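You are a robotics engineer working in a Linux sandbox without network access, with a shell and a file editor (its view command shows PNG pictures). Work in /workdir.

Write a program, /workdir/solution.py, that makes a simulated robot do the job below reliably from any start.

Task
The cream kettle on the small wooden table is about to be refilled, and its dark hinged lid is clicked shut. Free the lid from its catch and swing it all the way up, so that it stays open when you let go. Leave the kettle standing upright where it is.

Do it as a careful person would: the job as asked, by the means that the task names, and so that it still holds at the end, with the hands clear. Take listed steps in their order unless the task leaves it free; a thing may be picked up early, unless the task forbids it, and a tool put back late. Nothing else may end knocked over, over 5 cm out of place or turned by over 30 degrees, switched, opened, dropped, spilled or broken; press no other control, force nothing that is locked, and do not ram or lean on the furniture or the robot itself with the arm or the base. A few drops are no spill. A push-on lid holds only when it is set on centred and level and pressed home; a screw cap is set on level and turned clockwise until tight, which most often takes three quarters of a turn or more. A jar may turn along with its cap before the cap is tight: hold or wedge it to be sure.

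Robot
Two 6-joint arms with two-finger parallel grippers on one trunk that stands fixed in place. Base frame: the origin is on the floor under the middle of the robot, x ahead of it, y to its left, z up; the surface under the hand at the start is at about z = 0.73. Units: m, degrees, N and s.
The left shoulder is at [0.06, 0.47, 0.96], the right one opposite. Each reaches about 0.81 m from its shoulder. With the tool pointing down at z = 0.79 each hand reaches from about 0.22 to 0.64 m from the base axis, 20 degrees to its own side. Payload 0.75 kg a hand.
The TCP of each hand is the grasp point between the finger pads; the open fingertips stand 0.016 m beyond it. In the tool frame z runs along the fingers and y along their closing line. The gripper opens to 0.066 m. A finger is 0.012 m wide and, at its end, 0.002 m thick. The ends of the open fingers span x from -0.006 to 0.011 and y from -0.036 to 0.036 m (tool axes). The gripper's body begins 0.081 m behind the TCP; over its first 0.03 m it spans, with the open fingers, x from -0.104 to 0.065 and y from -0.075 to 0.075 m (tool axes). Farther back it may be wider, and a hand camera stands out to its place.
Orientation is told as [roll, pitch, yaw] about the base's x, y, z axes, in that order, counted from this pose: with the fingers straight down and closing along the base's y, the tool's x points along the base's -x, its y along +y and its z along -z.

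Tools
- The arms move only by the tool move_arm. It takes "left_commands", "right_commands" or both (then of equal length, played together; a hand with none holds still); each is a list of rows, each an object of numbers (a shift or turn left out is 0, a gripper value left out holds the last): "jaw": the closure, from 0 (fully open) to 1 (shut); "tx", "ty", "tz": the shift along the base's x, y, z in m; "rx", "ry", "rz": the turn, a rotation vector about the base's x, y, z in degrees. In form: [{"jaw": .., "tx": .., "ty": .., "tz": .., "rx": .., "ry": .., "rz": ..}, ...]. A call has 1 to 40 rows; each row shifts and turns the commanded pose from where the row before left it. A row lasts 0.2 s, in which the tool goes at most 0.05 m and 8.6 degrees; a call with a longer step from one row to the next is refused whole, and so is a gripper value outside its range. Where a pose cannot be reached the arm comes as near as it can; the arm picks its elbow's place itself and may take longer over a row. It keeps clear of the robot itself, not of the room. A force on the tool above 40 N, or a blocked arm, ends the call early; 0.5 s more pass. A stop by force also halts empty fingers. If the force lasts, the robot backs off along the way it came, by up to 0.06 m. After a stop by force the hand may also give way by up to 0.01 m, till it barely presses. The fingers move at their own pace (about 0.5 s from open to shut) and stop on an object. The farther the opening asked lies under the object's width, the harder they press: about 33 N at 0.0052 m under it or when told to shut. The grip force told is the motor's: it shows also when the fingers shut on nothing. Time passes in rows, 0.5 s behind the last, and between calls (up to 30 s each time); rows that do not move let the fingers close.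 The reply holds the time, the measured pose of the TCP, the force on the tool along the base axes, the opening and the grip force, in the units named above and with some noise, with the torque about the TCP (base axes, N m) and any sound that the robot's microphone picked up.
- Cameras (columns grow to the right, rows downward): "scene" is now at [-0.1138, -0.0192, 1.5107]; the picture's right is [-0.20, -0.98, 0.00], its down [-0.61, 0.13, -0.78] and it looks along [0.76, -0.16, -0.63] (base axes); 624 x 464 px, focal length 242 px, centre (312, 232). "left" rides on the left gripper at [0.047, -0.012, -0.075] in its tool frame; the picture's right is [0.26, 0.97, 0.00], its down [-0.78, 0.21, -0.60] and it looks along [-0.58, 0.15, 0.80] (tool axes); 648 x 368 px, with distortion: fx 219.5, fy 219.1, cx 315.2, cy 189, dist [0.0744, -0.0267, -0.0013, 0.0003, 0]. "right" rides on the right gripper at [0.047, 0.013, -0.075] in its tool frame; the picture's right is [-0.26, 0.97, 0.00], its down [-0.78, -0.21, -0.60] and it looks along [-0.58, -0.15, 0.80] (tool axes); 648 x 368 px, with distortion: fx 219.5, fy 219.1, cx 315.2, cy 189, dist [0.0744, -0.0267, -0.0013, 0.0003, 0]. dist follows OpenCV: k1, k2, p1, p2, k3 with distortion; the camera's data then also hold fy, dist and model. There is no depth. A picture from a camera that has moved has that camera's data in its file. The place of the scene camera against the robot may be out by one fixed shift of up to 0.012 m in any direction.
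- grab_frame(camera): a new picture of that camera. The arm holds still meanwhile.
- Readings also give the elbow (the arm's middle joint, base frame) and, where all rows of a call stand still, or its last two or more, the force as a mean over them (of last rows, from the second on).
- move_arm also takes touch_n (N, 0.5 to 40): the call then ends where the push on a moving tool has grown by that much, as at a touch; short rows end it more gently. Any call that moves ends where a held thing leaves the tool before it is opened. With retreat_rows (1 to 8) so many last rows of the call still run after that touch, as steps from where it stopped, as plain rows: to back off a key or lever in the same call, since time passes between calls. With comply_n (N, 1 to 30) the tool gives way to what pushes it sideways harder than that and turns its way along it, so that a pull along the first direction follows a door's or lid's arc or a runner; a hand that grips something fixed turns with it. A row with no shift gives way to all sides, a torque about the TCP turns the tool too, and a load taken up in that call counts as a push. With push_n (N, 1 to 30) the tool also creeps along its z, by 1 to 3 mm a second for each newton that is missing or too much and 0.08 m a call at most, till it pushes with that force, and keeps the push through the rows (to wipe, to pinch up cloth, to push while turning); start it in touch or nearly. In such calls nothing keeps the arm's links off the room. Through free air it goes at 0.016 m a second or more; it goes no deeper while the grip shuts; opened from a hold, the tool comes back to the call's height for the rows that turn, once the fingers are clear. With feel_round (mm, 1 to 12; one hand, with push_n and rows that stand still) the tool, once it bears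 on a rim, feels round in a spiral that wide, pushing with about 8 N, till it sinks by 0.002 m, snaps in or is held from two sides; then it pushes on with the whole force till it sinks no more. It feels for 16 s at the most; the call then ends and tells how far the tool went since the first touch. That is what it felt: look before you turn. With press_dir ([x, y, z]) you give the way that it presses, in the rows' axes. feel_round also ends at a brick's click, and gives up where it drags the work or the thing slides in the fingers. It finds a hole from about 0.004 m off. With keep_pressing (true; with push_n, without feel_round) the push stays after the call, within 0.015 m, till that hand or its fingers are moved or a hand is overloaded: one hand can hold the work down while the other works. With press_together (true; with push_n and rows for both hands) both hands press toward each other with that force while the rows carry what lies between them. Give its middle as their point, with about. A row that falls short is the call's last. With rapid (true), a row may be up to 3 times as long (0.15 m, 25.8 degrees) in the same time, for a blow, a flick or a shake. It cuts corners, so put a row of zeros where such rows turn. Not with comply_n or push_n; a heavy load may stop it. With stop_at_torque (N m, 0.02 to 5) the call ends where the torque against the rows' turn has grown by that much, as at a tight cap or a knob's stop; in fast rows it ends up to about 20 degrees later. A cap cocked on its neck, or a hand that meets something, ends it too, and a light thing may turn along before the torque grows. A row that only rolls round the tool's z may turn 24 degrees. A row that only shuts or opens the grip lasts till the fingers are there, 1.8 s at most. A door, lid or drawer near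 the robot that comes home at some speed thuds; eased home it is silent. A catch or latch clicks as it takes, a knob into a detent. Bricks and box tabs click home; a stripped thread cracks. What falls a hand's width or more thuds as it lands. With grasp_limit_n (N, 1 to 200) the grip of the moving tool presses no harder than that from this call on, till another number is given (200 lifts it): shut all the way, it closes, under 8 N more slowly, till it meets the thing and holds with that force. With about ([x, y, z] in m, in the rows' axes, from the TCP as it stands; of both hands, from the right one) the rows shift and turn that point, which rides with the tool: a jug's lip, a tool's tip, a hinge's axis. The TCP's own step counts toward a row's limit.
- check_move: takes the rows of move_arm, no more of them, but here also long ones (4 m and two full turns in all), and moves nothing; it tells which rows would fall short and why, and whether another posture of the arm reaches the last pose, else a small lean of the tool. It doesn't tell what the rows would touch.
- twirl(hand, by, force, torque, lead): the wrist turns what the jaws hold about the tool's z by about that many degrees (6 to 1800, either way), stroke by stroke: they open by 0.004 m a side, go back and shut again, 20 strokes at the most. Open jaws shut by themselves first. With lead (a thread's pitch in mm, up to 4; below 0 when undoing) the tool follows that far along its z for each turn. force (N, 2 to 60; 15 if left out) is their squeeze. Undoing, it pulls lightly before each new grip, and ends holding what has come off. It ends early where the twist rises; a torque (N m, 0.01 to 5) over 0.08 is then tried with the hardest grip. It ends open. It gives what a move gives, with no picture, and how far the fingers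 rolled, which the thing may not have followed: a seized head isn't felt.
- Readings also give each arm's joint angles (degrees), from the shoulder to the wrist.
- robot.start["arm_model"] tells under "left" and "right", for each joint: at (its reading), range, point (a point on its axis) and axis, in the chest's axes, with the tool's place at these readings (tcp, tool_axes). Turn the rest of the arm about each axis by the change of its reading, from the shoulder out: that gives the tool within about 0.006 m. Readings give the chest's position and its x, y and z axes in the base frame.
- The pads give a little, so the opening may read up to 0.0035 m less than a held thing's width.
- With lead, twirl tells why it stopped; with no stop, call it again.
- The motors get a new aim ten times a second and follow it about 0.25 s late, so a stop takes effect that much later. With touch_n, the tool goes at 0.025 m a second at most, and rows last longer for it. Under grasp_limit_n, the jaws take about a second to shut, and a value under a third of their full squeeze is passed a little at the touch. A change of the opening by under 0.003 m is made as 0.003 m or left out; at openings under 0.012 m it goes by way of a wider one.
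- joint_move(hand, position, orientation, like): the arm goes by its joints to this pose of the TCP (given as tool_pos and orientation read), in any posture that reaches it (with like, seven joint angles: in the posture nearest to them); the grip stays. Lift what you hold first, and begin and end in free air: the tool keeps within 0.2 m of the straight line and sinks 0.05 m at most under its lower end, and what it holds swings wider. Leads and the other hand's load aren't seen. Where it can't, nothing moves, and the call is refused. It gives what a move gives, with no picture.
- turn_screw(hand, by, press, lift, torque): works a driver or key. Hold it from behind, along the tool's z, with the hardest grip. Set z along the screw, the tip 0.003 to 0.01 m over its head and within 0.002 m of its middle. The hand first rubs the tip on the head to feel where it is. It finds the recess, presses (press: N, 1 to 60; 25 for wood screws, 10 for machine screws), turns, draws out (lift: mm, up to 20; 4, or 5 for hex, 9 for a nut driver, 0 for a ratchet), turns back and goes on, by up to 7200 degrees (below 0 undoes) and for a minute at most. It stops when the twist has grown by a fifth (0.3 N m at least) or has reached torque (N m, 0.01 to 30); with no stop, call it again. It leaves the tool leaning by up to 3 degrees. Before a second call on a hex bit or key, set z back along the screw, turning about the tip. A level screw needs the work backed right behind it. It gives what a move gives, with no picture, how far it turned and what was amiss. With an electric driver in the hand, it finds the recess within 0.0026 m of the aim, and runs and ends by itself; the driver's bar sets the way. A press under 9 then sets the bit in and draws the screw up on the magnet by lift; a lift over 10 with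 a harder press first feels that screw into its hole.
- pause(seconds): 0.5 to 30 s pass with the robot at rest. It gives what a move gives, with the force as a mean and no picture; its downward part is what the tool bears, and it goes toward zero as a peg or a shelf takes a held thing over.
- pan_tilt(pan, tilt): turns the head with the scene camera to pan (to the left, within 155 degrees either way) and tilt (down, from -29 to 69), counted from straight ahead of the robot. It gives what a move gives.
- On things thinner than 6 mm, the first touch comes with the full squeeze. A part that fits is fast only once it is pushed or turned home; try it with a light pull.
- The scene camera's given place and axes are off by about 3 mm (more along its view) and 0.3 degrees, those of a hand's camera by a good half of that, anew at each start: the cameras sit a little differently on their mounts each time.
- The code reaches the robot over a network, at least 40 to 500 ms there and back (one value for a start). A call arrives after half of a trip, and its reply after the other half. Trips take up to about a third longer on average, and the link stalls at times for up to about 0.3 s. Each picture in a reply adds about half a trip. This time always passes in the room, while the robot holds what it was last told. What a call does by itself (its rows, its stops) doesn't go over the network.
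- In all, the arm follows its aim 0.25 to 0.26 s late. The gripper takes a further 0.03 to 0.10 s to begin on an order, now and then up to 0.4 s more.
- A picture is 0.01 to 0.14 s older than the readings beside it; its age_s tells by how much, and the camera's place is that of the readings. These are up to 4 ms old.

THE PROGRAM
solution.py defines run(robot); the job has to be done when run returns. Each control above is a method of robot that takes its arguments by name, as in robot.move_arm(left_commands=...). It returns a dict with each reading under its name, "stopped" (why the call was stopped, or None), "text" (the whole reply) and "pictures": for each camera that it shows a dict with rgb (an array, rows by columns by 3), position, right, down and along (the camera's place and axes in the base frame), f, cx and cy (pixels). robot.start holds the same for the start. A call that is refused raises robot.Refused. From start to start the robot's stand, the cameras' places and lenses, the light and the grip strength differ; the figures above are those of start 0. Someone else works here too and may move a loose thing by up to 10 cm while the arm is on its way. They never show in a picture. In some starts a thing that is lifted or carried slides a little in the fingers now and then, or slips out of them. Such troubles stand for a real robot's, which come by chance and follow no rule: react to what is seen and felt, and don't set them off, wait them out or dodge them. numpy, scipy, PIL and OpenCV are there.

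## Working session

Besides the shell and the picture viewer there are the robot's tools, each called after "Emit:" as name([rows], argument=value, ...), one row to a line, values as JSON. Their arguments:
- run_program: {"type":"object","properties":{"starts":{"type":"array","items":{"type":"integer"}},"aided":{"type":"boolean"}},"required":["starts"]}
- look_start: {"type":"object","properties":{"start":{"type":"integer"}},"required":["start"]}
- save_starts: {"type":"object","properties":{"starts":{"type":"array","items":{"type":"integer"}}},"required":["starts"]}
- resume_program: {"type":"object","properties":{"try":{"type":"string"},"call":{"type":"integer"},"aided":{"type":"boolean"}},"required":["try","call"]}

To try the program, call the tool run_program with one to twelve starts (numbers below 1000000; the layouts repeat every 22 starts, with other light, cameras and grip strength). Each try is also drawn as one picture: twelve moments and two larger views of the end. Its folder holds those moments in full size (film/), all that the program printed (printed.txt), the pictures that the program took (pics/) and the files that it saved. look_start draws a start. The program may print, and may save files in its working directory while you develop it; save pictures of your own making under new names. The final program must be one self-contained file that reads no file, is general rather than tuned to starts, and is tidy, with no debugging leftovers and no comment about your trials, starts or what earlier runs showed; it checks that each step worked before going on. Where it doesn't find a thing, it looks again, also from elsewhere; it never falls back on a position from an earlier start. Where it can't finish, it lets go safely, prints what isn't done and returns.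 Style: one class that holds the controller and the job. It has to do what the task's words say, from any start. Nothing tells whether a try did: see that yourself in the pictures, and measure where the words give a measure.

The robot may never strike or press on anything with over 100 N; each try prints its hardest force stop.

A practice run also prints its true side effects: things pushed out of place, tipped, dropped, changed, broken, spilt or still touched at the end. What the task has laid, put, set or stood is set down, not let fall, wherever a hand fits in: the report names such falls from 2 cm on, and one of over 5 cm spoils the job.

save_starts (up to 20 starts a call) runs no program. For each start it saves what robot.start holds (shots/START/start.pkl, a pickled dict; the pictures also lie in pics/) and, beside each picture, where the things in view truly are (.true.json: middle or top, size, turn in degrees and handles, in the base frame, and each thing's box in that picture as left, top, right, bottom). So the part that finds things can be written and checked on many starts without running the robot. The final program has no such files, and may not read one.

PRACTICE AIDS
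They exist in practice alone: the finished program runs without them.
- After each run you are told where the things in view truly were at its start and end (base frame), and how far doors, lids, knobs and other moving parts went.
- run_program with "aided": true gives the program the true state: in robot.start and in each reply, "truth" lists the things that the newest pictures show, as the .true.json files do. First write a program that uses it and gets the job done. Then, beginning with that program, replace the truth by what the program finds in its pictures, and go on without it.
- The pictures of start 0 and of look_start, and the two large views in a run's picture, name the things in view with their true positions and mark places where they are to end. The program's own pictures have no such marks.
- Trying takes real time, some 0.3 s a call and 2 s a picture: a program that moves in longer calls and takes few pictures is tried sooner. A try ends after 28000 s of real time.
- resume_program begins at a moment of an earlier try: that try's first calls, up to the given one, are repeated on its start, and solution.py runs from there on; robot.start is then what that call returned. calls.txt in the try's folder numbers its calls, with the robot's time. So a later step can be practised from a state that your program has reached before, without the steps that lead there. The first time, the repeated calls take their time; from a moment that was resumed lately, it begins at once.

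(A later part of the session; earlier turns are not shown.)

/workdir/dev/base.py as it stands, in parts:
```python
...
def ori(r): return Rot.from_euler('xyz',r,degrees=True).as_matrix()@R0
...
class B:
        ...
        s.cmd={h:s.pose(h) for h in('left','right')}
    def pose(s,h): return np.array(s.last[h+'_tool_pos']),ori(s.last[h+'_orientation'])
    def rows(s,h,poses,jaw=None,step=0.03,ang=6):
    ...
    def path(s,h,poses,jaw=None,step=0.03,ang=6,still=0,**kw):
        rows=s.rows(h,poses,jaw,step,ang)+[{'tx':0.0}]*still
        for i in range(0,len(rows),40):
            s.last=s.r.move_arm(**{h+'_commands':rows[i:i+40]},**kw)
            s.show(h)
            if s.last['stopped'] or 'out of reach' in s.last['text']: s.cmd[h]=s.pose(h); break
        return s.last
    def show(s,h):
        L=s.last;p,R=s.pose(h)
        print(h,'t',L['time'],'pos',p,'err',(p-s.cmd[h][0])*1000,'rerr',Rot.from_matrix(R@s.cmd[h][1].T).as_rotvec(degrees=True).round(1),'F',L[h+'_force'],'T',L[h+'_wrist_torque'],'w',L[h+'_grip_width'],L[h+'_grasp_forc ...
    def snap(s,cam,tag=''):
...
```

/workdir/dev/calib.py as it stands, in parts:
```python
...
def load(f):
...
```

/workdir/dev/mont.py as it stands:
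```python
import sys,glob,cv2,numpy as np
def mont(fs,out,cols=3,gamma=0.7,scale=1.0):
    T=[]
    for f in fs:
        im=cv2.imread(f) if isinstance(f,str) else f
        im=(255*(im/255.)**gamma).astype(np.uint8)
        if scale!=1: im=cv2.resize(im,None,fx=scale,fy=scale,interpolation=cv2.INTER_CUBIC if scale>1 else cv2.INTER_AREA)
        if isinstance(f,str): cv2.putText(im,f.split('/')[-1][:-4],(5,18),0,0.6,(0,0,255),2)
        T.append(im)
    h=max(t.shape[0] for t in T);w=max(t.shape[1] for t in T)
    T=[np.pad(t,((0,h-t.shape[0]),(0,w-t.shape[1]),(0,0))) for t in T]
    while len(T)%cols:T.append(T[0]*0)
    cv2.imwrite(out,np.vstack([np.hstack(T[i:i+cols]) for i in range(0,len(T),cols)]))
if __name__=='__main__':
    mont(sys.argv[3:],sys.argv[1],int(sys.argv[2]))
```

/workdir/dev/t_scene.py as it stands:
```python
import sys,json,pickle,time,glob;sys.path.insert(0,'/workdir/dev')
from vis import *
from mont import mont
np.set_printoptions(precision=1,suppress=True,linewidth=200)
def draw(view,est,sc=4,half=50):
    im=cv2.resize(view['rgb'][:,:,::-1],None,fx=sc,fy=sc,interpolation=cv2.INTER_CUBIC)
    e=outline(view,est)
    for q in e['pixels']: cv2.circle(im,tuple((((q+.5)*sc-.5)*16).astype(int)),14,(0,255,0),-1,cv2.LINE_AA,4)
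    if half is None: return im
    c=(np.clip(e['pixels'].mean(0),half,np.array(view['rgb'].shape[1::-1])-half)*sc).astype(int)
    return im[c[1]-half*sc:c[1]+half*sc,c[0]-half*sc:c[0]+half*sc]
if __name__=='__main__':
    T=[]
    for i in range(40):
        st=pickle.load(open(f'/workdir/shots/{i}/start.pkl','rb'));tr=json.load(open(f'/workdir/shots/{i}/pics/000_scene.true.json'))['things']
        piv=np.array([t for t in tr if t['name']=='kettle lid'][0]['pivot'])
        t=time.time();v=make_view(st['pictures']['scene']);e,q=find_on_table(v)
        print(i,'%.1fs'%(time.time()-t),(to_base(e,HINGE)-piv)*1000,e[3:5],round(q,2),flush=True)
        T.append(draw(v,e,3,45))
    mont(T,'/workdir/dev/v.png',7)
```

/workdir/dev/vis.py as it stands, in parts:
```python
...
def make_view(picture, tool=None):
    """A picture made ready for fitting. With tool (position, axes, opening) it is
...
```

Emit:
run_program(starts=[0,1,2], aided=true)

```text
start 0: the program ran to its end; ended at 148 s after 84 calls; force stops 0; side effects: none; picture: runs/009_start0/film.png
truly, at the start (base frame, m): kettle lid middle [0.389, -0.032, 0.929], turned to -0.0 degrees (shut 0.0, open 82.0); kettle middle [0.389, -0.004, 0.828], turned 90.0 degrees
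truly, at the end (base frame, m): kettle lid middle [0.393, 0.021, 0.986], turned to 81.8 degrees (shut 0.0, open 82.0); kettle middle [0.392, -0.001, 0.828], turned 87.0 degrees
truly, parts that move: kettle lid turns from 0 (shut) to 82 (open) degrees: -0 at the start, -0 to 82 on the way, 81.8 at the end
 l t111 [386.2 -35.1 971.6] lead [ 2.6  3.2 22.3] F [ 15 -19  -4] w 0.0219  | lid 15.0 k [0.388, 0.001, 0.828] 90.0 0  
 65 l t113 [386.2 -24.2 985. ] lead [ 3.1  4.5 19.6] F [ 14 -19  -4] w 0.0216  | lid 27.7 k [0.388, 0.001, 0.828] 90.0 0  
 66 l t114 [386.3 -11.3 994.8] lead [ 3.5  5.9 17.8] F [ 10 -17  -5] w 0.0213  | lid 39.8 k [0.388, 0.001, 0.828] 90.0 0  
 67 l t116 [ 386.2    3.5 1001.9] lead [ 4.3  6.7 15.5] F [ 12 -17  -4] w 0.0213  | lid 51.9 k [0.388, 0.001, 0.828] 90.0 0  
 68 l t118 [ 386.2   20.5 1006.3] lead [ 4.9  6.  12.6] F [ 10 -14  -3] w 0.0213  | lid 64.7 k [0.388, 0.001, 0.828] 89.0 0  
 69 l t119 [ 386.5   25.4 1006.6] lead [ 4.8  5.2 12.2] F [  9 -11  -3] w 0.0213  | lid 68.2 k [0.388, 0.001, 0.828] 89.0 0  
 70 l t120 [ 386.4   29.5 1006.5] lead [ 5.1  5.2 11.9] F [ 7 -9 -4] w 0.021  | lid 71.3 k [0.388, 0.001, 0.828] 89.0 0  
 71 l t122 [ 386.4   34.3 1006.7] lead [ 5.2  4.5 11.1] F [ 5 -8 -3] w 0.021  | lid 74.9 k [0.388, 0.001, 0.828] 89.0 0  
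 72 l t123 [ 386.7   38.4 1006.4] lead [ 5.1  4.4 10.7] F [ 6 -9 -3] w 0.021  | lid 77.8 k [0.388, 0.001, 0.828] 89.0 0  
 73 l t124 [ 386.7   40.9 1005.9] lead [ 5.2  5.9 10.3] F [  9 -11  -4] w 0.021  | lid 79.7 k [0.388, 0.001, 0.828] 89.0 0  
 74 l t126 [ 386.5   44.2 1005.5] lead [5.6 6.6 9.6] F [ 13 -17  -4] w 0.021  | lid 82.0 k [0.388, 0.001, 0.828] 89.0 0  
 75 l t127 [ 386.3   44.5 1005.5] lead [ 6.  10.1  8.3] F [ 17 -25  -4] w 0.021  | lid 82.0 k [0.388, 0.001, 0.828] 89.0 0  
-- let_go
 77 l t129 [ 386.4   43.8 1005.4] lead [-0.1  0.7  6.1] F [14 -6 -2] w 0.021  | lid 81.9 k [0.388, 0.001, 0.828] 89.0 0  
 78 l t131 [ 387.2   43.9 1003.8] lead [-0.9  0.6  7.7] F [10 -7 -2] w 0.0459  | lid 81.8 k [0.388, 0.001, 0.828] 89.0 0  
 79 l t134 [ 394.   122.4 1025.2] lead [-1.9  1.1  9.4] F [15 -9 -5] w 0.0459  | lid 81.8 k [0.388, 0.001, 0.828] 89.0 0  
 80 r t136 [ 388.2 -105.9  980.8] lead [ 2.3  1.6 13.4] F [ -2   0 -10] w 0.033  | lid 81.8 k [0.392, -0.001, 0.828] 87.0 0  
 81 r t139 [ 391.7 -160.  1008.1] lead [-1.3 -0.9  5.8] F [14  8 -5] w 0.033  | lid 81.8 k [0.392, -0.001, 0.828] 87.0 0  
 82 l t144 [ 320.5  250.6 1135.3] lead [-0.5 -0.6 -5.3] F [-10  10 -12] w 0.066  | lid 81.8 k [0.392, -0.001, 0.828] 87.0 0  
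 83 r t148 [ 319.2 -252.1 1135.1] lead [ 0.8  2.1 -5.1] F [-10 -10 -12] w 0.066  | lid 81.8 k [0.392, -0.001, 0.828] 87.0 0  
 84 SEE scene [376.3 -28.2 733.4] [87.3 78.5 -0.   0.  -0. ] q 0.88 err [-14.8   3.7   3.4]
Done: the lid stands open at about 78 degrees.

start 1: the program ran to its end; ended at 117 s after 58 calls; force stops 0; side effects: none; picture: runs/009_start1/film.png
truly, at the start (base frame, m): kettle lid middle [0.339, 0.018, 0.929], turned to -0.0 degrees (shut 0.0, open 82.0); kettle middle [0.339, 0.046, 0.828], turned 90.0 degrees; kettle switch middle [0.436, 0.07, 0.752], turned to -0.0 degrees (shut 0.0, open 14.0)
truly, at the end (base frame, m): kettle lid middle [0.342, 0.07, 0.986], turned to 81.8 degrees (shut 0.0, open 82.0); kettle middle [0.342, 0.048, 0.828], turned 88.0 degrees; kettle switch middle [0.439, 0.07, 0.752], turned to 0.0 degrees (shut 0.0, open 14.0)
truly, parts that move: kettle lid turns from 0 (shut) to 82 (open) degrees: -0 at the start, -0 to 82 on the way, 81.8 at the end; kettle switch turns from 0 (shut) to 14 (open) degrees: -0 at the start, -0 to -0 on the way, 0 at the end
48, 0.828] 90.0 0  
 38 l t71 [338.9   7.5 966.6] lead [ 1.9 -5.8 31.1] F [ -3   7 -14] w 0.0227  | lid 7.8 k [0.339, 0.048, 0.828] 90.0 0  
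 39 l t73 [338.9   8.1 968.3] lead [ 2.  -5.9 34.4] F [ -3   8 -14] w 0.0224  | lid 9.4 k [0.339, 0.048, 0.828] 90.0 0  
-- swing_open
 40 l t76 [338.   18.7 983.1] lead [ 0.6  1.5 13.6] F [ 13 -13  -1] w 0.0216  | lid 23.4 k [0.339, 0.048, 0.828] 90.0 0  
 41 l t78 [337.9  31.1 994.3] lead [ 1.   1.3 13.2] F [ 6 -9 -4] w 0.0213  | lid 35.7 k [0.339, 0.048, 0.828] 90.0 0  
 42 l t80 [ 337.8   44.2 1002.3] lead [ 1.6  2.4 13.2] F [ 10 -11  -3] w 0.0213  | lid 46.8 k [0.339, 0.048, 0.828] 90.0 0  
 43 l t82 [ 337.2   59.5 1007.7] lead [ 2.7  2.7 12.7] F [  9 -10  -6] w 0.0211  | lid 58.8 k [0.339, 0.048, 0.828] 90.0 0  
 44 l t85 [ 337.2   75.8 1009.8] lead [ 3.2  2.7 12.2] F [ 10 -10  -6] w 0.0211  | lid 70.8 k [0.339, 0.048, 0.828] 90.0 0  
 45 l t86 [ 337.1   80.2 1009.7] lead [ 3.4  2.4 12.1] F [ 8 -9 -6] w 0.0211  | lid 73.9 k [0.339, 0.048, 0.828] 90.0 0  
 46 l t88 [ 336.9   84.7 1009.7] lead [ 3.7  2.  11.8] F [ 6 -8 -4] w 0.0211  | lid 77.4 k [0.339, 0.048, 0.828] 90.0 0  
 47 l t89 [ 337.    90.2 1009. ] lead [ 3.8  0.6 11.9] F [ 2 -4 -3] w 0.0211  | lid 81.5 k [0.339, 0.048, 0.828] 90.0 0  
 48 l t91 [ 336.   92. 1009.] lead [ 4.9  2.8 11.2] F [  3 -12  -4] w 0.0209  | lid 82.0 k [0.339, 0.049, 0.828] 90.0 0  
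 49 l t92 [ 335.5   93.8 1009. ] lead [ 5.5  5.  10.3] F [  5 -16  -4] w 0.0209  | lid 82.0 k [0.338, 0.05, 0.828] 90.0 0  
-- let_go
 51 l t95 [ 335.1   93.3 1009.3] lead [0.4 0.5 5.7] F [10 -7 -3] w 0.0209  | lid 82.0 k [0.338, 0.05, 0.828] 91.0 0  
 52 l t98 [ 335.3   93.4 1009.4] lead [0.2 0.4 5.6] F [-2  0  0] w 0.046  | lid 81.9 k [0.338, 0.05, 0.828] 91.0 0  
 53 l t101 [ 339.5  170.  1032.4] lead [-0.7  3.   5.5] F [12 -5 -4] w 0.046  | lid 81.9 k [0.338, 0.05, 0.828] 91.0 0  
 54 r t104 [335.4 -51.8 985.2] lead [ 3.   2.2 11.1] F [  1   0 -10] w 0.033  | lid 81.8 k [0.342, 0.048, 0.828] 88.0 0  
 55 r t107 [ 343.6 -105.1 1010.6] lead [-1.2 -1.1  5.1] F [12 10 -5] w 0.033  | lid 81.8 k [0.342, 0.048, 0.828] 88.0 0  
 56 l t112 [ 317.5  250.5 1130.6] lead [ 2.5 -0.5 -0.6] F [ -9   8 -11] w 0.066  | lid 81.8 k [0.342, 0.048, 0.828] 88.0 0  
 57 r t116 [ 318.3 -252.7 1137.3] lead [ 1.7  2.7 -7.3] F [-10  -9 -10] w 0.066  | lid 81.8 k [0.342, 0.048, 0.828] 88.0 0  
 58 SEE scene [329.9   7.9 726.6] [86.8 80.5 -0.  -0.  -0. ] q 0.87 err [-9.7 -9.2 -3.4]
Done: the lid stands open at about 80 degrees.

start 2: the program ran to its end; ended at 98 s after 59 calls; force stops 0; side effects: none; picture: runs/009_start2/film.png
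truly, at the start (base frame, m): kettle lid middle [0.339, -0.032, 0.929], turned to -0.0 degrees (shut 0.0, open 82.0); kettle middle [0.339, -0.004, 0.828], turned 90.0 degrees; kettle switch middle [0.436, 0.02, 0.752], turned to -0.0 degrees (shut 0.0, open 14.0)
truly, at the end (base frame, m): kettle lid middle [0.339, 0.02, 0.986], turned to 81.8 degrees (shut 0.0, open 82.0); kettle middle [0.339, -0.002, 0.828], turned 91.0 degrees
truly, parts that move: kettle lid turns from 0 (shut) to 82 (open) degrees: -0 at the start, -0 to 82 on the way, 81.8 at the end; kettle switch turns from 0 (shut) to 14 (open) degrees: -0 at the start, -0 to -0 on the way, -0 at the end
2, 0.828] 90.0 0  
 39 l t60 [340.3 -39.9 960.3] lead [-0.  -0.6 22.9] F [ 1 -5 -9] w 0.0216  | lid 4.8 k [0.339, -0.002, 0.828] 90.0 0  
 40 l t61 [340.3 -38.4 964. ] lead [-0.  -1.6 24.2] F [  0  -2 -11] w 0.0216  | lid 7.7 k [0.339, -0.002, 0.828] 90.0 0  
 41 l t63 [340.5 -37.4 966.6] lead [-0.2 -2.1 26.6] F [  0  -2 -10] w 0.0216  | lid 9.9 k [0.339, -0.002, 0.828] 90.0 0  
-- swing_open
 42 l t65 [338.6 -30.4 983.5] lead [ 2.4  4.7 11.6] F [ 15 -20   0] w 0.0212  | lid 22.5 k [0.339, -0.002, 0.828] 90.0 0  
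 43 l t67 [338.1 -18.7 997.2] lead [3.3 5.4 8.5] F [ 11 -18   0] w 0.0212  | lid 35.3 k [0.339, -0.002, 0.828] 90.0 0  
 44 l t69 [ 338.5   -4.4 1008. ] lead [3.4 5.4 5.5] F [ 10 -15   1] w 0.0212  | lid 48.4 k [0.339, -0.002, 0.828] 90.0 0  
 45 l t71 [ 338.9   11.6 1015.2] lead [3.6 5.1 2.9] F [  8 -13   1] w 0.0212  | lid 61.0 k [0.339, -0.002, 0.828] 90.0 0  
 46 l t72 [ 339.4   29.1 1018.1] lead [3.7 4.  1.3] F [ 2 -6  0] w 0.0212  | lid 74.0 k [0.339, -0.002, 0.828] 90.0 0  
 47 l t74 [ 339.6   33.9 1018.1] lead [3.7 3.3 1.1] F [ 6 -9  3] w 0.0212  | lid 77.5 k [0.339, -0.002, 0.828] 90.0 0  
 48 l t75 [ 339.6   37.8 1017.8] lead [3.8 3.5 1. ] F [  9 -11   1] w 0.0212  | lid 80.2 k [0.339, -0.002, 0.828] 90.0 0  
 49 l t76 [ 339.2   41.  1018. ] lead [4.4 4.3 0.1] F [  6 -15   2] w 0.0208  | lid 82.0 k [0.339, -0.002, 0.828] 90.0 0  
 50 l t77 [ 338.8   42.4 1017.9] lead [ 4.9  7.  -0.5] F [  9 -20   1] w 0.0208  | lid 82.0 k [0.339, -0.001, 0.828] 90.0 0  
-- let_go
 52 l t79 [ 339.    41.3 1018.1] lead [-0.2  1.1  5.8] F [ 6 -9 -4] w 0.0208  | lid 82.0 k [0.339, -0.002, 0.828] 91.0 0  
 53 l t81 [ 338.    42.2 1016.3] lead [0.8 0.2 7.6] F [ 4 -5 -4] w 0.046  | lid 81.9 k [0.339, -0.002, 0.828] 91.0 0  
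 54 l t84 [ 348.8  119.1 1042.4] lead [-2.9  2.1  5.2] F [12 -8 -4] w 0.046  | lid 81.9 k [0.339, -0.002, 0.828] 91.0 0  
 55 r t87 [333.7 -99.7 979.2] lead [ 3.1  2.6 11.2] F [-2  0 -9] w 0.0328  | lid 81.8 k [0.339, -0.002, 0.828] 91.0 0  
 56 r t89 [ 338.5 -154.7 1006.6] lead [-1.4  1.3  4.5] F [13  9 -4] w 0.0328  | lid 81.8 k [0.339, -0.002, 0.828] 91.0 0  
 57 l t94 [ 319.   250.9 1131.8] lead [ 1.  -0.9 -1.8] F [-10  10 -12] w 0.066  | lid 81.8 k [0.339, -0.002, 0.828] 91.0 0  
 58 r t98 [ 319.6 -252.7 1132.2] lead [ 0.4  2.7 -2.2] F [-10  -9 -12] w 0.066  | lid 81.8 k [0.339, -0.002, 0.828] 91.0 0  
 59 SEE scene [330.5 -38.4 735.2] [90.8 78.8  0.   0.  -0. ] q 0.86 err [-9.3 -5.4  5.2]
Done: the lid stands open at about 79 degrees.
```

```bash
cd /workdir; cut -c1-170 runs/009_start0/printed.txt | head -75; echo; cut -c1-170 runs/009_start1/printed.txt | head -44; echo; cut -c1-170 runs/009_start2/printed.txt | head -44
```

```text
-- let_go
  1 l t4 [ 323.4  247.6 1127.9] lead [-3.4  2.4  2.1] F [ 13 -11   9] w 0.066  | lid -0.0 k [0.389, -0.004, 0.828] 90.0 0  
  2 r t7 [ 323.4 -246.2 1128.4] lead [-3.4 -3.8  1.6] F [14 12 10] w 0.066  | lid -0.0 k [0.389, -0.004, 0.828] 90.0 0  
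  3 SEE scene [377.2 -31.1 729.1] [89. -0. -0.  0. -0.] q 0.90 err [-10.7   2.9  -0.9]
-- hover_over_spout
  4 r t13 [ 373.1  -76.3 1063.1] lead [3.3 5.2 1. ] F [-14 -14  -8] w 0.066  | lid -0.0 k [0.389, -0.004, 0.828] 90.0 0  
  5 SEE hand [389.6 -42.2 732.6] [89.1  0.  -1.1 -1.  -0.4] q 0.91 err [ 1.6 -8.2  2.6]
  6 r t17 [ 386.1 -126.8  998.8] lead [ 2.2 -0.4 -6.2] F [1 3 6] w 0.033  | lid -0.0 k [0.389, -0.004, 0.828] 90.0 0  
-- grip_knob
  8 l t21 [ 374.6   34.9 1027.5] lead [ 3.6 -5.5 -2.1] F [-12  13  -2] w 0.066  | lid -0.0 k [0.389, -0.004, 0.828] 90.0 0  
  9 SEE hand [383.  -38.9 727.2] [88.8  0.   1.   7.3  1.1] q 0.98 err [-4.8 -4.9 -2.8]
 10 l t24 [385.9 -22.7 980.2] lead [ 1.1 -3.5 -1.3] F [-7  9  2] w 0.066  | lid -0.0 k [0.389, -0.004, 0.828] 90.0 0  
 11 SEE hand [386.9 -38.9 728.7] [88.5 -0.4  0.3  7.6  1.5] q 0.92 err [-0.5 -4.9 -1.3]
 12 l t26 [386.1 -36.8 964. ] lead [ 1.9 -5.4 -0.9] F [-13  16   0] w 0.066  | lid -0.0 k [0.389, -0.004, 0.828] 90.0 0  
 13 l t27 [388.9 -40.  963.8] lead [-0.1 -4.  -0.4] F [-11  13  -2] w 0.066  | lid -0.0 k [0.389, -0.004, 0.828] 90.0 0  
 14 l t28 [387.1 -40.1 962.7] lead [-0.4 -2.6  1.2] F [ 5 -3  4] w 0.066  | lid -0.0 k [0.389, -0.004, 0.828] 90.0 0  
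 15 l t30 [386.5 -39.3 960.9] lead [ 0.  -2.   4.7] F [ 9 -9  2] w 0.066  | lid -0.0 k [0.389, -0.004, 0.828] 90.0 0  
 16 l t31 [385.9 -38.9 960.4] lead [ 1.  -1.8  8.6] F [ 2 -5  0] w 0.066  | lid -0.0 k [0.389, -0.004, 0.828] 90.0 0  
 17 l t32 [385.  -37.8 959.6] lead [ 2.9 -2.6 13.4] F [-2  1 -5] w 0.066  | lid -0.0 k [0.389, -0.004, 0.828] 90.0 0  
Starting again: the left hand did not get to its place.
-- let_go
 18 l t34 [383.7 -36.4 953.5] lead [ 1.3 -1.4 12.1] F [ 14 -15   0] w 0.066  | lid -0.0 k [0.389, -0.004, 0.828] 90.0 0  
 19 l t36 [385.2 -35.5 954.3] lead [-0.2 -2.3 11.3] F [  9 -10  -1] w 0.0459  | lid -0.0 k [0.389, -0.004, 0.828] 90.0 0  
 20 l t39 [ 381.9   15.9 1018.1] lead [-1.5  2.9 15.8] F [ 12 -14   0] w 0.0459  | lid -0.0 k [0.389, -0.004, 0.828] 90.0 0  
 21 r t41 [ 386.5 -128.9 1032. ] lead [ 1.8  1.7 15.4] F [ -2   2 -10] w 0.033  | lid -0.0 k [0.389, -0.004, 0.828] 90.0 0  
 22 r t43 [ 390.7 -182.7 1061.9] lead [-2.6 -1.3  5. ] F [14  6 -3] w 0.033  | lid -0.0 k [0.389, -0.004, 0.828] 90.0 0  
 23 l t48 [ 323.4  248.7 1122.6] lead [-3.4  1.3  7.4] F [ 1 -2 -8] w 0.066  | lid -0.0 k [0.389, -0.004, 0.828] 90.0 0  
 24 r t52 [ 318.3 -251.1 1134.4] lead [ 1.7  1.1 -4.4] F [-10 -10 -13] w 0.066  | lid -0.0 k [0.389, -0.004, 0.828] 90.0 0  
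 25 SEE scene [377.4 -31.1 728.7] [88.9  0.3 -0.   0.   0. ] q 0.89 err [-10.5   3.9  -1.3]
-- hover_over_spout
 26 r t57 [ 375.4  -76.1 1067.9] lead [ 1.2  5.  -4.2] F [-14 -16  -8] w 0.066  | lid -0.0 k [0.389, -0.004, 0.828] 90.0 0  
 27 SEE hand [390.6 -41.1 732.8] [89.   0.  -0.8 -1.2 -0.5] q 0.93 err [ 2.7 -6.1  2.8]
 28 r t61 [ 388.3 -125.1 1001. ] lead [ 0.8 -1.  -8.2] F [2 3 6] w 0.033  | lid -0.0 k [0.389, -0.004, 0.828] 90.0 0  
-- grip_knob
 30 l t65 [ 379.2   36.7 1024.8] lead [-0.7 -7.2  0.2] F [-13  14  -3] w 0.066  | lid -0.0 k [0.389, -0.004, 0.828] 90.0 0  
 31 SEE hand [382.9 -37.4 726.5] [88.7  0.   1.4  7.5  1.7] q 0.99 err [-4.7 -2.4 -3.5]
 32 l t68 [382.  -22.1 979.9] lead [ 0.6 -4.4  0.6] F [-10  15   0] w 0.066  | lid -0.0 k [0.389, -0.004, 0.828] 90.0 0  
 33 SEE hand [387.2 -39.  728.6] [88.5 -0.6  0.6  7.6  1.8] q 0.92 err [-0.3 -4.1 -1.4]
 34 l t70 [387.2 -37.  964.5] lead [ 0.6 -6.3  0.1] F [-12  14  -1] w 0.066  | lid -0.0 k [0.389, -0.004, 0.828] 90.0 0  
 35 SEE hand [388.5 -38.1 728.7] [87.7 -0.4  0.5  7.3  2.9] q 0.90 err [ 2.  -3.2 -1.3]
 36 l t72 [388.4 -50.6 954.3] lead [ 0.3 -4.2 -0.5] F [-15  17  -2] w 0.066  | lid -0.0 k [0.389, -0.004, 0.828] 90.0 0  
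 37 l t74 [388.4 -50.7 954.2] lead [ 0.  -1.9 -1. ] F [-1  0  2] w 0.066  | lid -0.0 k [0.389, -0.004, 0.828] 90.0 0  
 38 l t75 [387.1 -50.3 952.1] lead [ 1.  -0.   0.6] F [ 10 -12   6] w 0.066  | lid -0.0 k [0.389, -0.004, 0.828] 90.0 0  
 39 l t76 [389.4 -48.4 951.9] lead [-0.3 -0.1  2.3] F [  9 -11   4] w 0.066  | lid -0.0 k [0.389, -0.004, 0.828] 90.0 0  
 40 l t77 [389.3 -48.1 951.9] lead [-1.5 -0.4  4.1] F [ 14 -16   5] w 0.066  | lid -0.0 k [0.389, -0.004, 0.828] 90.0 0  
 41 l t78 [389.  -47.9 951.9] lead [-2.3 -0.9  5.9] F [ 15 -16   3] w 0.066  | lid -0.0 k [0.389, -0.004, 0.828] 90.0 0  
 42 l t81 [387.8 -47.9 954.1] lead [-1.1 -0.9  3.7] F [ 11 -14   3] w 0.0219  | lid -0.0 k [0.389, -0.004, 0.828] 90.0 0  
-- hold_down
 44 r t83 [ 388.4 -110.6  969.1] lead [ 2.5  3.4 -4.3] F [-10  -7   3] w 0.033  | lid -0.0 k [0.389, -0.004, 0.828] 90.0 0  
 45 r t84 [ 389.4 -108.1  968.7] lead [ 2.6  4.4 -3.2] F [-12 -10   3] w 0.033  | lid -0.0 k [0.389, -0.004, 0.828] 90.0 0  
 46 r t85 [ 391.  -105.4  960.1] lead [ 1.   2.8 -7.5] F [ 1 -1  5] w 0.033  | lid -0.0 k [0.389, -0.003, 0.828] 90.0 0  
 47 r t86 [ 389.6 -106.2  956.2] lead [ 0.9  1.9 -7.8] F [3 1 6] w 0.033  | lid -0.0 k [0.389, -0.003, 0.828] 90.0 0  
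 48 r t88 [ 390.4 -105.9  950.5] lead [ 0.1  1.6 -7.1] F [-1  0  5] w 0.033  | lid -0.0 k [0.389, -0.003, 0.828] 90.0 0  
 49 r t89 [ 389.8 -106.3  946.9] lead [ 0.7  2.  -8.5] F [3 0 6] w 0.033  | lid -0.0 k [0.389, -0.003, 0.828] 90.0 0  
 50 r t91 [ 391.3 -105.9  943.8] lead [ -0.8   1.6 -10.4] F [0 0 8] w 0.033  | lid -0.0 k [0.389, -0.003, 0.828] 90.0 0  
 51 r t92 [ 391.8 -105.1  943.3] lead [ -1.3   0.8 -14.9] F [-2  0 11] w 0.0327  | lid 0.0 k [0.389, -0.003, 0.828] 90.0 0  
 52 r t94 [ 392.3 -104.3  943. ] lead [ -1.8   0.  -19.6] F [-2 -1 14] w 0.0324  | lid 0.0 k [0.389, -0.003, 0.828] 90.0 0  
 53 r t95 [ 392.8 -103.9  942.7] lead [ -2.3  -0.4 -24.3] F [-4 -2 18] w 0.0324  | lid 0.0 k [0.389, -0.003, 0.828] 90.0 0  
 54 r t96 [ 393.3 -103.6  942.5] lead [ -2.8  -0.7 -29.1] F [-3 -5 21] w 0.0324  | lid 0.0 k [0.389, -0.003, 0.828] 90.0 0  
-- free_catch
 56 l t98 [388.3 -47.3 954. ] lead [-1.6 -1.   8.8] F [ 0 -4 -5] w 0.0219  | lid 0.0 k [0.389, -0.003, 0.828] 90.0 0  
 57 l t100 [388.1 -46.7 954.2] lead [-1.4 -1.1 13.6] F [ -1  -2 -10] w 0.0219  | lid 0.1 k [0.389, -0.003, 0.828] 90.0 0  
 58 l t101 [386.9 -45.6 954.1] lead [-0.2 -1.7 18.7] F [ -4   0 -12] w 0.0219  | lid 0.1 k [0.388, -0.001, 0.828] 90.0 0  
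 59 l t102 [385.9 -44.3 954.4] lead [ 0.8 -2.5 23.4] F [ -5   1 -15] w 0.0219  | lid 0.2 k [0.387, 0.0, 0.828] 90.0 0  
 60 l t104 [385.9 -43.2 958.2] lead [ 0.9 -3.1 24.6] F [-2  2 -9] w 0.0219  | lid 3.0 k [0.387, 0.001, 0.828] 90.0 0  
 61 l t105 [385.9 -42.5 960.5] lead [ 0.9 -3.3 27.3] F [ -5   6 -10] w 0.0219  | lid 4.8 k [0.387, 0.001, 0.828] 90.0 0  
 62 l t107 [385.9 -42.  962.6] lead [ 0.9 -3.3 30.2] F [ -5   5 -12] w 0.0219  | lid 6.3 k [0.387, 0.001, 0.828] 90.0 0  
 63 l t108 [385.9 -41.4 964.2] lead [ 0.9 -3.4 33.6] F [  2  -3 -12] w 0.0219  | lid 7.6 k [0.387, 0.001, 0.828] 90.0 0  
-- swing_open
 64 l t111 [386.2 -35.1 971.6] lead [ 2.6  3.2 22.3] F [ 15 -19  -4] w 0.0219  | lid 15.0 k [0.388, 0.001, 0.828] 90.0 0  
 65 l t113 [386.2 -24.2 985. ] lead [ 3.1  4.5 19.6] F [ 14 -19  -4] w 0.0216  | lid 27.7 k [0.388, 0.001, 0.828] 90.0 0  
 66 l t114 [386.3 -11.3 994.8] lead [ 3.5  5.9 17.8] F [ 10 -17  -5] w 0.0213  | lid 39.8 k [0.388, 0.001, 0.828] 90.0 0  
 67 l t116 [ 386.2    3.5 1001.9] lead [ 4.3  6.7 15.5] F [ 12 -17  -4] w 0.0213  | lid 51.9 k [0.388, 0.001, 0.828] 90.0 0  
 68 l t118 [ 386.2   20.5 1006.3] lead [ 4.9  6.  12.6] F [ 10 -14  -3] w 0.0213  | lid 64.7 k [0.388, 0.001, 0.828] 89.0 0  
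 69 l t119 [ 386.5   25.4 1006.6] lead [ 4.8  5.2 12.2] F [  9 -11  -3] w 0.0213  | lid 68.2 k [0.388, 0.001, 0.828] 89.0 0  

-- let_go
  1 l t4 [ 322.6  246.6 1126.5] lead [-2.6  3.4  3.5] F [ 11 -10   7] w 0.066  | lid -0.0 k [0.339, 0.046, 0.828] 90.0 0  
  2 r t8 [ 320.6 -248.2 1129.5] lead [-0.6 -1.8  0.5] F [10 11  7] w 0.066  | lid -0.0 k [0.339, 0.046, 0.828] 90.0 0  
  3 SEE scene [327.8   6.7 727.4] [89.1  0.2  0.   0.  -0. ] q 0.89 err [-10.2  -9.3  -2.6]
-- hover_over_spout
  4 r t14 [ 325.7  -38.4 1066. ] lead [ 1.5  5.1 -3.6] F [-11 -16  -6] w 0.066  | lid -0.0 k [0.339, 0.046, 0.828] 90.0 0  
  5 SEE hand [338.9  14.4 731. ] [89.5  0.  -1.1 -0.6 -4.4] q 0.89 err [ 0.4 -1.6  1. ]
  6 r t19 [336.1 -70.2 999.7] lead [ 2.  -0.4 -8.7] F [0 2 5] w 0.033  | lid -0.0 k [0.339, 0.046, 0.828] 90.0 0  
-- grip_knob
  8 l t23 [ 330.3   69.3 1027.6] lead [-1.5 -2.1 -4. ] F [ 3 -1  7] w 0.066  | lid -0.0 k [0.339, 0.046, 0.828] 90.0 0  
  9 SEE hand [337.9  18.9 728.4] [89.1  0.   1.3 -1.3 -0.9] q 0.99 err [-0.1  2.8 -1.6]
 10 l t26 [333.4  38.9 977.3] lead [ 3.3 -4.   0.9] F [-5  6  3] w 0.066  | lid -0.0 k [0.339, 0.046, 0.828] 90.0 0  
 11 l t28 [337.1  35.9 981.3] lead [ 4.4 -2.9  1.8] F [-12   9  -3] w 0.066  | lid -0.0 k [0.339, 0.046, 0.828] 90.0 0  
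 12 SEE hand [338.9  14.2 731. ] [88.6 -0.7  0.3 -2.  -0.2] q 0.93 err [ 1.4 -1.8  1. ]
 13 l t31 [341.2  15.9 966.7] lead [ 2.1 -4.5  1.3] F [-10  12  -2] w 0.066  | lid -0.0 k [0.339, 0.046, 0.828] 90.0 0  
 14 l t32 [338.8  14.  967. ] lead [ 2.2 -4.2  0.6] F [-6  8  1] w 0.066  | lid -0.0 k [0.339, 0.046, 0.828] 90.0 0  
 15 SEE hand [338.4  14.2 731.7] [88.2 -0.8  0.2 -1.9  0.3] q 0.83 err [ 1.3 -1.8  1.7]
 16 l t35 [337.6   5.5 955.4] lead [ 2.7 -6.   1.4] F [-9 11  0] w 0.066  | lid -0.0 k [0.339, 0.046, 0.828] 90.0 0  
 17 l t37 [338.    3.1 956.4] lead [ 2.7 -5.4  1.3] F [-10  13  -2] w 0.066  | lid -0.0 k [0.339, 0.046, 0.828] 90.0 0  
 18 l t39 [338.4   2.7 956.3] lead [ 2.3 -5.   1.4] F [-10  11   0] w 0.0227  | lid -0.0 k [0.339, 0.046, 0.828] 90.0 0  
-- hold_down
 20 r t42 [338.  -54.9 967. ] lead [ 2.8  4.2 -4.1] F [-9 -9  3] w 0.033  | lid -0.0 k [0.339, 0.046, 0.828] 90.0 0  
 21 r t44 [338.3 -51.3 967.6] lead [ 2.7  3.9 -3.7] F [-8 -9  3] w 0.033  | lid -0.0 k [0.339, 0.046, 0.828] 90.0 0  
 22 r t45 [340.9 -49.6 957.1] lead [ 0.1  2.  -6.8] F [-2 -2  6] w 0.033  | lid -0.0 k [0.339, 0.046, 0.828] 90.0 0  
 23 r t47 [338.7 -51.7 953.2] lead [-0.3  2.1 -6. ] F [4 2 5] w 0.033  | lid -0.0 k [0.339, 0.046, 0.828] 90.0 0  
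 24 r t48 [339.1 -51.4 950.5] lead [-0.7  1.8 -8.3] F [1 1 6] w 0.033  | lid -0.0 k [0.339, 0.046, 0.828] 90.0 0  
 25 r t50 [338.5 -51.4 945.9] lead [-0.1  1.8 -8.7] F [2 2 5] w 0.033  | lid -0.0 k [0.339, 0.046, 0.828] 90.0 0  
 26 r t52 [339.1 -51.1 944.8] lead [ -0.7   1.5 -12.6] F [1 0 9] w 0.0328  | lid -0.0 k [0.339, 0.046, 0.828] 90.0 0  
 27 r t54 [339.3 -51.3 944.6] lead [ -0.9   1.7 -17.4] F [-1 -2 12] w 0.0326  | lid -0.0 k [0.339, 0.046, 0.828] 90.0 0  
 28 r t55 [339.9 -51.3 944.5] lead [ -1.5   1.7 -22.3] F [-2 -6 16] w 0.0319  | lid -0.0 k [0.339, 0.046, 0.828] 90.0 0  
 29 r t57 [340.2 -51.4 944.3] lead [ -1.8   1.8 -27.1] F [ -4 -10  21] w 0.0317  | lid -0.0 k [0.339, 0.046, 0.828] 90.0 0  
-- free_catch
 31 l t59 [338.6   3.  955.9] lead [ 2.1 -4.8  6.8] F [-8  9 -3] w 0.0227  | lid 0.0 k [0.339, 0.046, 0.828] 90.0 0  
 32 l t61 [338.6   3.1 956.1] lead [ 2.1 -4.4 11.6] F [-8  7 -8] w 0.0227  | lid 0.1 k [0.339, 0.046, 0.828] 90.0 0  
 33 l t63 [338.5   3.8 956.5] lead [ 2.3 -4.6 16.2] F [ -7   6 -11] w 0.0227  | lid 0.1 k [0.339, 0.047, 0.828] 90.0 0  
 34 l t64 [338.2   4.4 956.8] lead [ 2.6 -4.7 20.9] F [ -6   4 -14] w 0.0227  | lid 0.2 k [0.339, 0.048, 0.828] 90.0 0  
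 35 l t66 [338.7   5.5 960.8] lead [ 2.1 -5.3 21.9] F [ -5   5 -10] w 0.0227  | lid 3.3 k [0.339, 0.048, 0.828] 90.0 0  
 36 l t68 [338.8   6.  962.4] lead [ 2.  -5.3 25.3] F [ -3   7 -10] w 0.0227  | lid 4.6 k [0.339, 0.048, 0.828] 90.0 0  
 37 l t70 [338.8   6.8 964.4] lead [ 2.  -5.6 28.3] F [ -3   7 -12] w 0.0227  | lid 6.2 k [0.339, 0.048, 0.828] 90.0 0  
 38 l t71 [338.9   7.5 966.6] lead [ 1.9 -5.8 31.1] F [ -3   7 -14] w 0.0227  | lid 7.8 k [0.339, 0.048, 0.828] 90.0 0  
 39 l t73 [338.9   8.1 968.3] lead [ 2.  -5.9 34.4] F [ -3   8 -14] w 0.0224  | lid 9.4 k [0.339, 0.048, 0.828] 90.0 0  
-- swing_open
 40 l t76 [338.   18.7 983.1] lead [ 0.6  1.5 13.6] F [ 13 -13  -1] w 0.0216  | lid 23.4 k [0.339, 0.048, 0.828] 90.0 0  
 41 l t78 [337.9  31.1 994.3] lead [ 1.   1.3 13.2] F [ 6 -9 -4] w 0.0213  | lid 35.7 k [0.339, 0.048, 0.828] 90.0 0  

-- let_go
  1 l t4 [ 321.9  246.8 1127.2] lead [-1.9  3.2  2.8] F [ 8 -8  5] w 0.066  | lid -0.0 k [0.339, -0.004, 0.828] 90.0 0  
  2 r t7 [ 323.6 -246.5 1127.9] lead [-3.6 -3.5  2.1] F [11 11  8] w 0.066  | lid -0.0 k [0.339, -0.004, 0.828] 90.0 0  
  3 SEE scene [332.1 -40.7 731.2] [89.5  0.4 -0.  -0.   0. ] q 0.88 err [-6.3 -6.7  1.2]
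-- hover_over_spout
  4 r t13 [ 331.5  -85.3 1064.6] lead [0.3 4.6 1.6] F [-11 -14  -6] w 0.066  | lid -0.0 k [0.339, -0.004, 0.828] 90.0 0  
  5 SEE hand [337.4 -33.9 732.4] [89.6 -0.   0.1  0.2 -0.7] q 0.84 err [-1.2  0.1  2.4]
  6 r t17 [ 336.1 -120.8  997.6] lead [ 0.7  1.9 -5.2] F [2 4 6] w 0.0328  | lid -0.0 k [0.339, -0.004, 0.828] 90.0 0  
-- grip_knob
  8 l t21 [ 332.    22.8 1031. ] lead [ 0.7 -2.9 -3.5] F [0 0 6] w 0.066  | lid -0.0 k [0.339, -0.004, 0.828] 90.0 0  
  9 SEE hand [338.  -29.5 725.7] [89.4  0.  -0.  -1.3  0.5] q 0.99 err [-0.3  4.5 -4.3]
 10 l t24 [336.9  -9.2 974.5] lead [ 2.  -5.1  1.6] F [-11  13   0] w 0.066  | lid -0.0 k [0.339, -0.004, 0.828] 90.0 0  
 11 l t25 [338.1 -12.  980.3] lead [ 2.1 -4.4  0.8] F [-12  13  -2] w 0.066  | lid -0.0 k [0.339, -0.004, 0.828] 90.0 0  
 12 SEE hand [338.2 -32.7 729.7] [89.5 -0.9 -0.6 -1.4  0.4] q 0.91 err [-0.3  1.3 -0.3]
 13 l t27 [336.9 -31.9 964.4] lead [ 3.4 -5.2  1.2] F [-11  15  -2] w 0.066  | lid -0.0 k [0.339, -0.004, 0.828] 90.0 0  
 14 SEE hand [340.7 -32.6 729.2] [87.9 -0.5 -0.4 -1.9  2.8] q 0.84 err [ 4.   1.4 -0.8]
 15 l t29 [340.7 -45.1 955. ] lead [ 3.  -3.1  0.3] F [-13  16  -1] w 0.066  | lid -0.0 k [0.339, -0.004, 0.828] 90.0 0  
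 16 l t30 [341.1 -44.9 954.9] lead [ 2.2 -1.2 -0.5] F [0 0 3] w 0.066  | lid -0.0 k [0.339, -0.004, 0.828] 90.0 0  
 17 l t32 [340.8 -43.5 952.7] lead [ 1.7 -0.6  0.9] F [ 7 -9  4] w 0.066  | lid -0.0 k [0.339, -0.004, 0.828] 90.0 0  
 18 l t33 [341.3 -43.3 952.5] lead [ 0.7 -0.3  2.5] F [ 12 -14   5] w 0.066  | lid -0.0 k [0.339, -0.004, 0.828] 90.0 0  
 19 l t34 [341.2 -43.2 952.5] lead [-0.2 -0.1  4.1] F [ 8 -8  2] w 0.066  | lid -0.0 k [0.339, -0.004, 0.828] 90.0 0  
 20 l t35 [341.2 -43.  952.6] lead [-1.  -0.   5.6] F [ 10 -12   2] w 0.066  | lid -0.0 k [0.339, -0.004, 0.828] 90.0 0  
 21 l t37 [339.8 -43.6 954.2] lead [0.4 0.6 4. ] F [ 4 -6  0] w 0.0216  | lid -0.0 k [0.339, -0.004, 0.828] 90.0 0  
-- hold_down
 23 r t39 [ 334.9 -102.7  968.8] lead [ 3.8  5.6 -1.2] F [-10  -9   1] w 0.0328  | lid -0.0 k [0.339, -0.004, 0.828] 90.0 0  
 24 r t40 [337.1 -99.5 969.5] lead [ 3.6  5.2 -1.3] F [-11 -10   2] w 0.0328  | lid -0.0 k [0.339, -0.004, 0.828] 90.0 0  
 25 r t42 [340.5 -97.6 959. ] lead [-0.1  2.8 -4.9] F [2 0 6] w 0.0328  | lid -0.0 k [0.339, -0.004, 0.828] 90.0 0  
 26 r t43 [337.5 -99.2 955.1] lead [-0.7  2.1 -4.6] F [3 2 5] w 0.0328  | lid -0.0 k [0.339, -0.004, 0.828] 90.0 0  
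 27 r t44 [337.2 -99.5 949.9] lead [-0.4  2.4 -4.4] F [1 1 6] w 0.0328  | lid -0.0 k [0.339, -0.004, 0.828] 90.0 0  
 28 r t46 [337.9 -99.  945.7] lead [-1.1  1.9 -5.2] F [3 1 6] w 0.0328  | lid -0.0 k [0.339, -0.004, 0.828] 90.0 0  
 29 r t47 [337.3 -98.8 940.9] lead [-0.5  1.7 -5.4] F [4 2 6] w 0.0328  | lid -0.0 k [0.339, -0.003, 0.828] 90.0 0  
 30 r t48 [337.8 -98.2 939.3] lead [-1.   1.1 -8.8] F [3 1 9] w 0.0328  | lid 0.0 k [0.339, -0.003, 0.828] 90.0 0  
 31 r t50 [338.5 -97.1 938.9] lead [ -1.7  -0.  -13.4] F [ 2  1 12] w 0.0328  | lid 0.0 k [0.339, -0.003, 0.828] 90.0 0  
 32 r t51 [338.9 -96.7 938.7] lead [ -2.1  -0.4 -18.2] F [-1 -4 16] w 0.0328  | lid 0.0 k [0.339, -0.003, 0.828] 90.0 0  
 33 r t53 [339.8 -96.4 938.4] lead [ -3.   -0.7 -22.9] F [-1 -4 18] w 0.0328  | lid 0.1 k [0.339, -0.003, 0.828] 90.0 0  
-- free_catch
 35 l t54 [340.  -43.  954.1] lead [0.2 0.5 9.1] F [ 4 -8 -6] w 0.0216  | lid 0.0 k [0.339, -0.003, 0.828] 90.0 0  
 36 l t56 [339.9 -42.1 954.5] lead [ 0.3  0.1 13.7] F [-3 -4 -9] w 0.0216  | lid 0.1 k [0.339, -0.003, 0.828] 90.0 0  
 37 l t57 [339.8 -41.5 954.8] lead [ 0.4 -0.  18.4] F [  0  -6 -11] w 0.0216  | lid 0.1 k [0.339, -0.003, 0.828] 90.0 0  
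 38 l t58 [340.1 -40.7 958.5] lead [ 0.1 -0.3 19.7] F [ 2 -4 -8] w 0.0216  | lid 3.4 k [0.339, -0.002, 0.828] 90.0 0  
 39 l t60 [340.3 -39.9 960.3] lead [-0.  -0.6 22.9] F [ 1 -5 -9] w 0.0216  | lid 4.8 k [0.339, -0.002, 0.828] 90.0 0  
 40 l t61 [340.3 -38.4 964. ] lead [-0.  -1.6 24.2] F [  0  -2 -11] w 0.0216  | lid 7.7 k [0.339, -0.002, 0.828] 90.0 0  
 41 l t63 [340.5 -37.4 966.6] lead [-0.2 -2.1 26.6] F [  0  -2 -10] w 0.0216  | lid 9.9 k [0.339, -0.002, 0.828] 90.0 0  
-- swing_open
```

View /workdir/runs/009_start0/film.png

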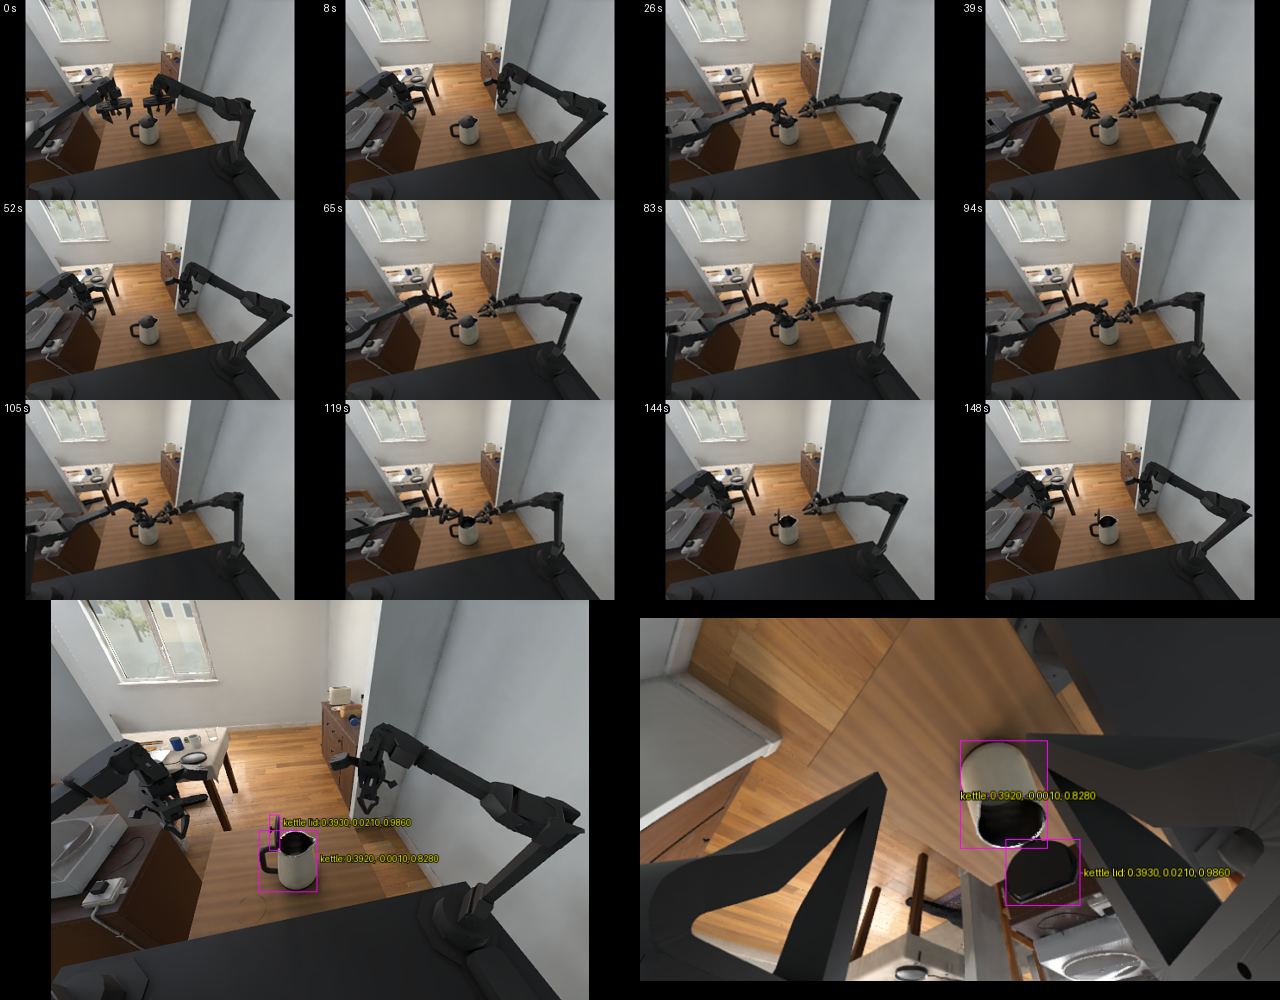

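```bash
cd /workdir; cat > dev/show.py <<'E'
import sys,pickle,glob,os;sys.path.insert(0,'/workdir/dev')
from vis import *
from mont import mont
from t_scene import draw
from base import ori
def loadv(f):
    d=pickle.load(open(f,'rb'));(c,p),=d['pictures'].items()
    v=make_view(p) if c=='scene' else make_view(p,(np.array(d[c+'_tool_pos']),ori(d[c+'_orientation']),d[c+'_grip_width']))
    g=os.path.dirname(f)+'/est_'+os.path.basename(f)[5:8]+'.pkl'
    return v,c,(pickle.load(open(g,'rb')) if os.path.exists(g) else None),d
def tile(f):
    v,c,e,d=loadv(f)
    if c=='scene': im=draw(v,e,4,50) if e is not None else v['rgb'][:,:,::-1]
    else:
        im=draw(v,e,2,None) if e is not None else cv2.resize(v['rgb'][:,:,::-1],None,fx=2,fy=2,interpolation=cv2.INTER_CUBIC)
        im=im[:400,340:980]
    im=np.ascontiguousarray(im);cv2.putText(im,f.split('runs/')[-1][:-4],(5,18),0,.6,(0,0,255),2);return im
if __name__=='__main__':
    mont([tile(f) for f in sys.argv[2:]],'/workdir/dev/v.png',int(sys.argv[1]),gamma=.6)
E
ls runs/009_start*/snap*; python3 dev/show.py 3 runs/009_start0/snap_043* runs/009_start1/snap_019* runs/009_start2/snap_022* runs/009_start0/snap_076* runs/009_start1/snap_050* runs/009_start2/snap_051* runs/009_start0/snap_055* runs/009_start1/snap_030* runs/009_start2/snap_034*  runs/009_start0/snap_084* runs/009_start1/snap_058* runs/009_start2/snap_059*
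```

```text
runs/009_start0/snap_003_scene.pkl
runs/009_start0/snap_005_right.pkl
runs/009_start0/snap_007_right.pkl
runs/009_start0/snap_009_left.pkl
runs/009_start0/snap_011_left.pkl
runs/009_start0/snap_025_scene.pkl
runs/009_start0/snap_027_right.pkl
runs/009_start0/snap_029_right.pkl
runs/009_start0/snap_031_left.pkl
runs/009_start0/snap_033_left.pkl
runs/009_start0/snap_035_left.pkl
runs/009_start0/snap_043_left.pkl
runs/009_start0/snap_055_right.pkl
runs/009_start0/snap_076_left.pkl
runs/009_start0/snap_084_scene.pkl
runs/009_start1/snap_003_scene.pkl
runs/009_start1/snap_005_right.pkl
runs/009_start1/snap_007_right.pkl
runs/009_start1/snap_009_left.pkl
runs/009_start1/snap_012_left.pkl
runs/009_start1/snap_015_left.pkl
runs/009_start1/snap_019_left.pkl
runs/009_start1/snap_030_right.pkl
runs/009_start1/snap_050_left.pkl
runs/009_start1/snap_058_scene.pkl
runs/009_start2/snap_003_scene.pkl
runs/009_start2/snap_005_right.pkl
runs/009_start2/snap_007_right.pkl
runs/009_start2/snap_009_left.pkl
runs/009_start2/snap_012_left.pkl
runs/009_start2/snap_014_left.pkl
runs/009_start2/snap_022_left.pkl
runs/009_start2/snap_034_right.pkl
runs/009_start2/snap_051_left.pkl
runs/009_start2/snap_059_scene.pkl
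```

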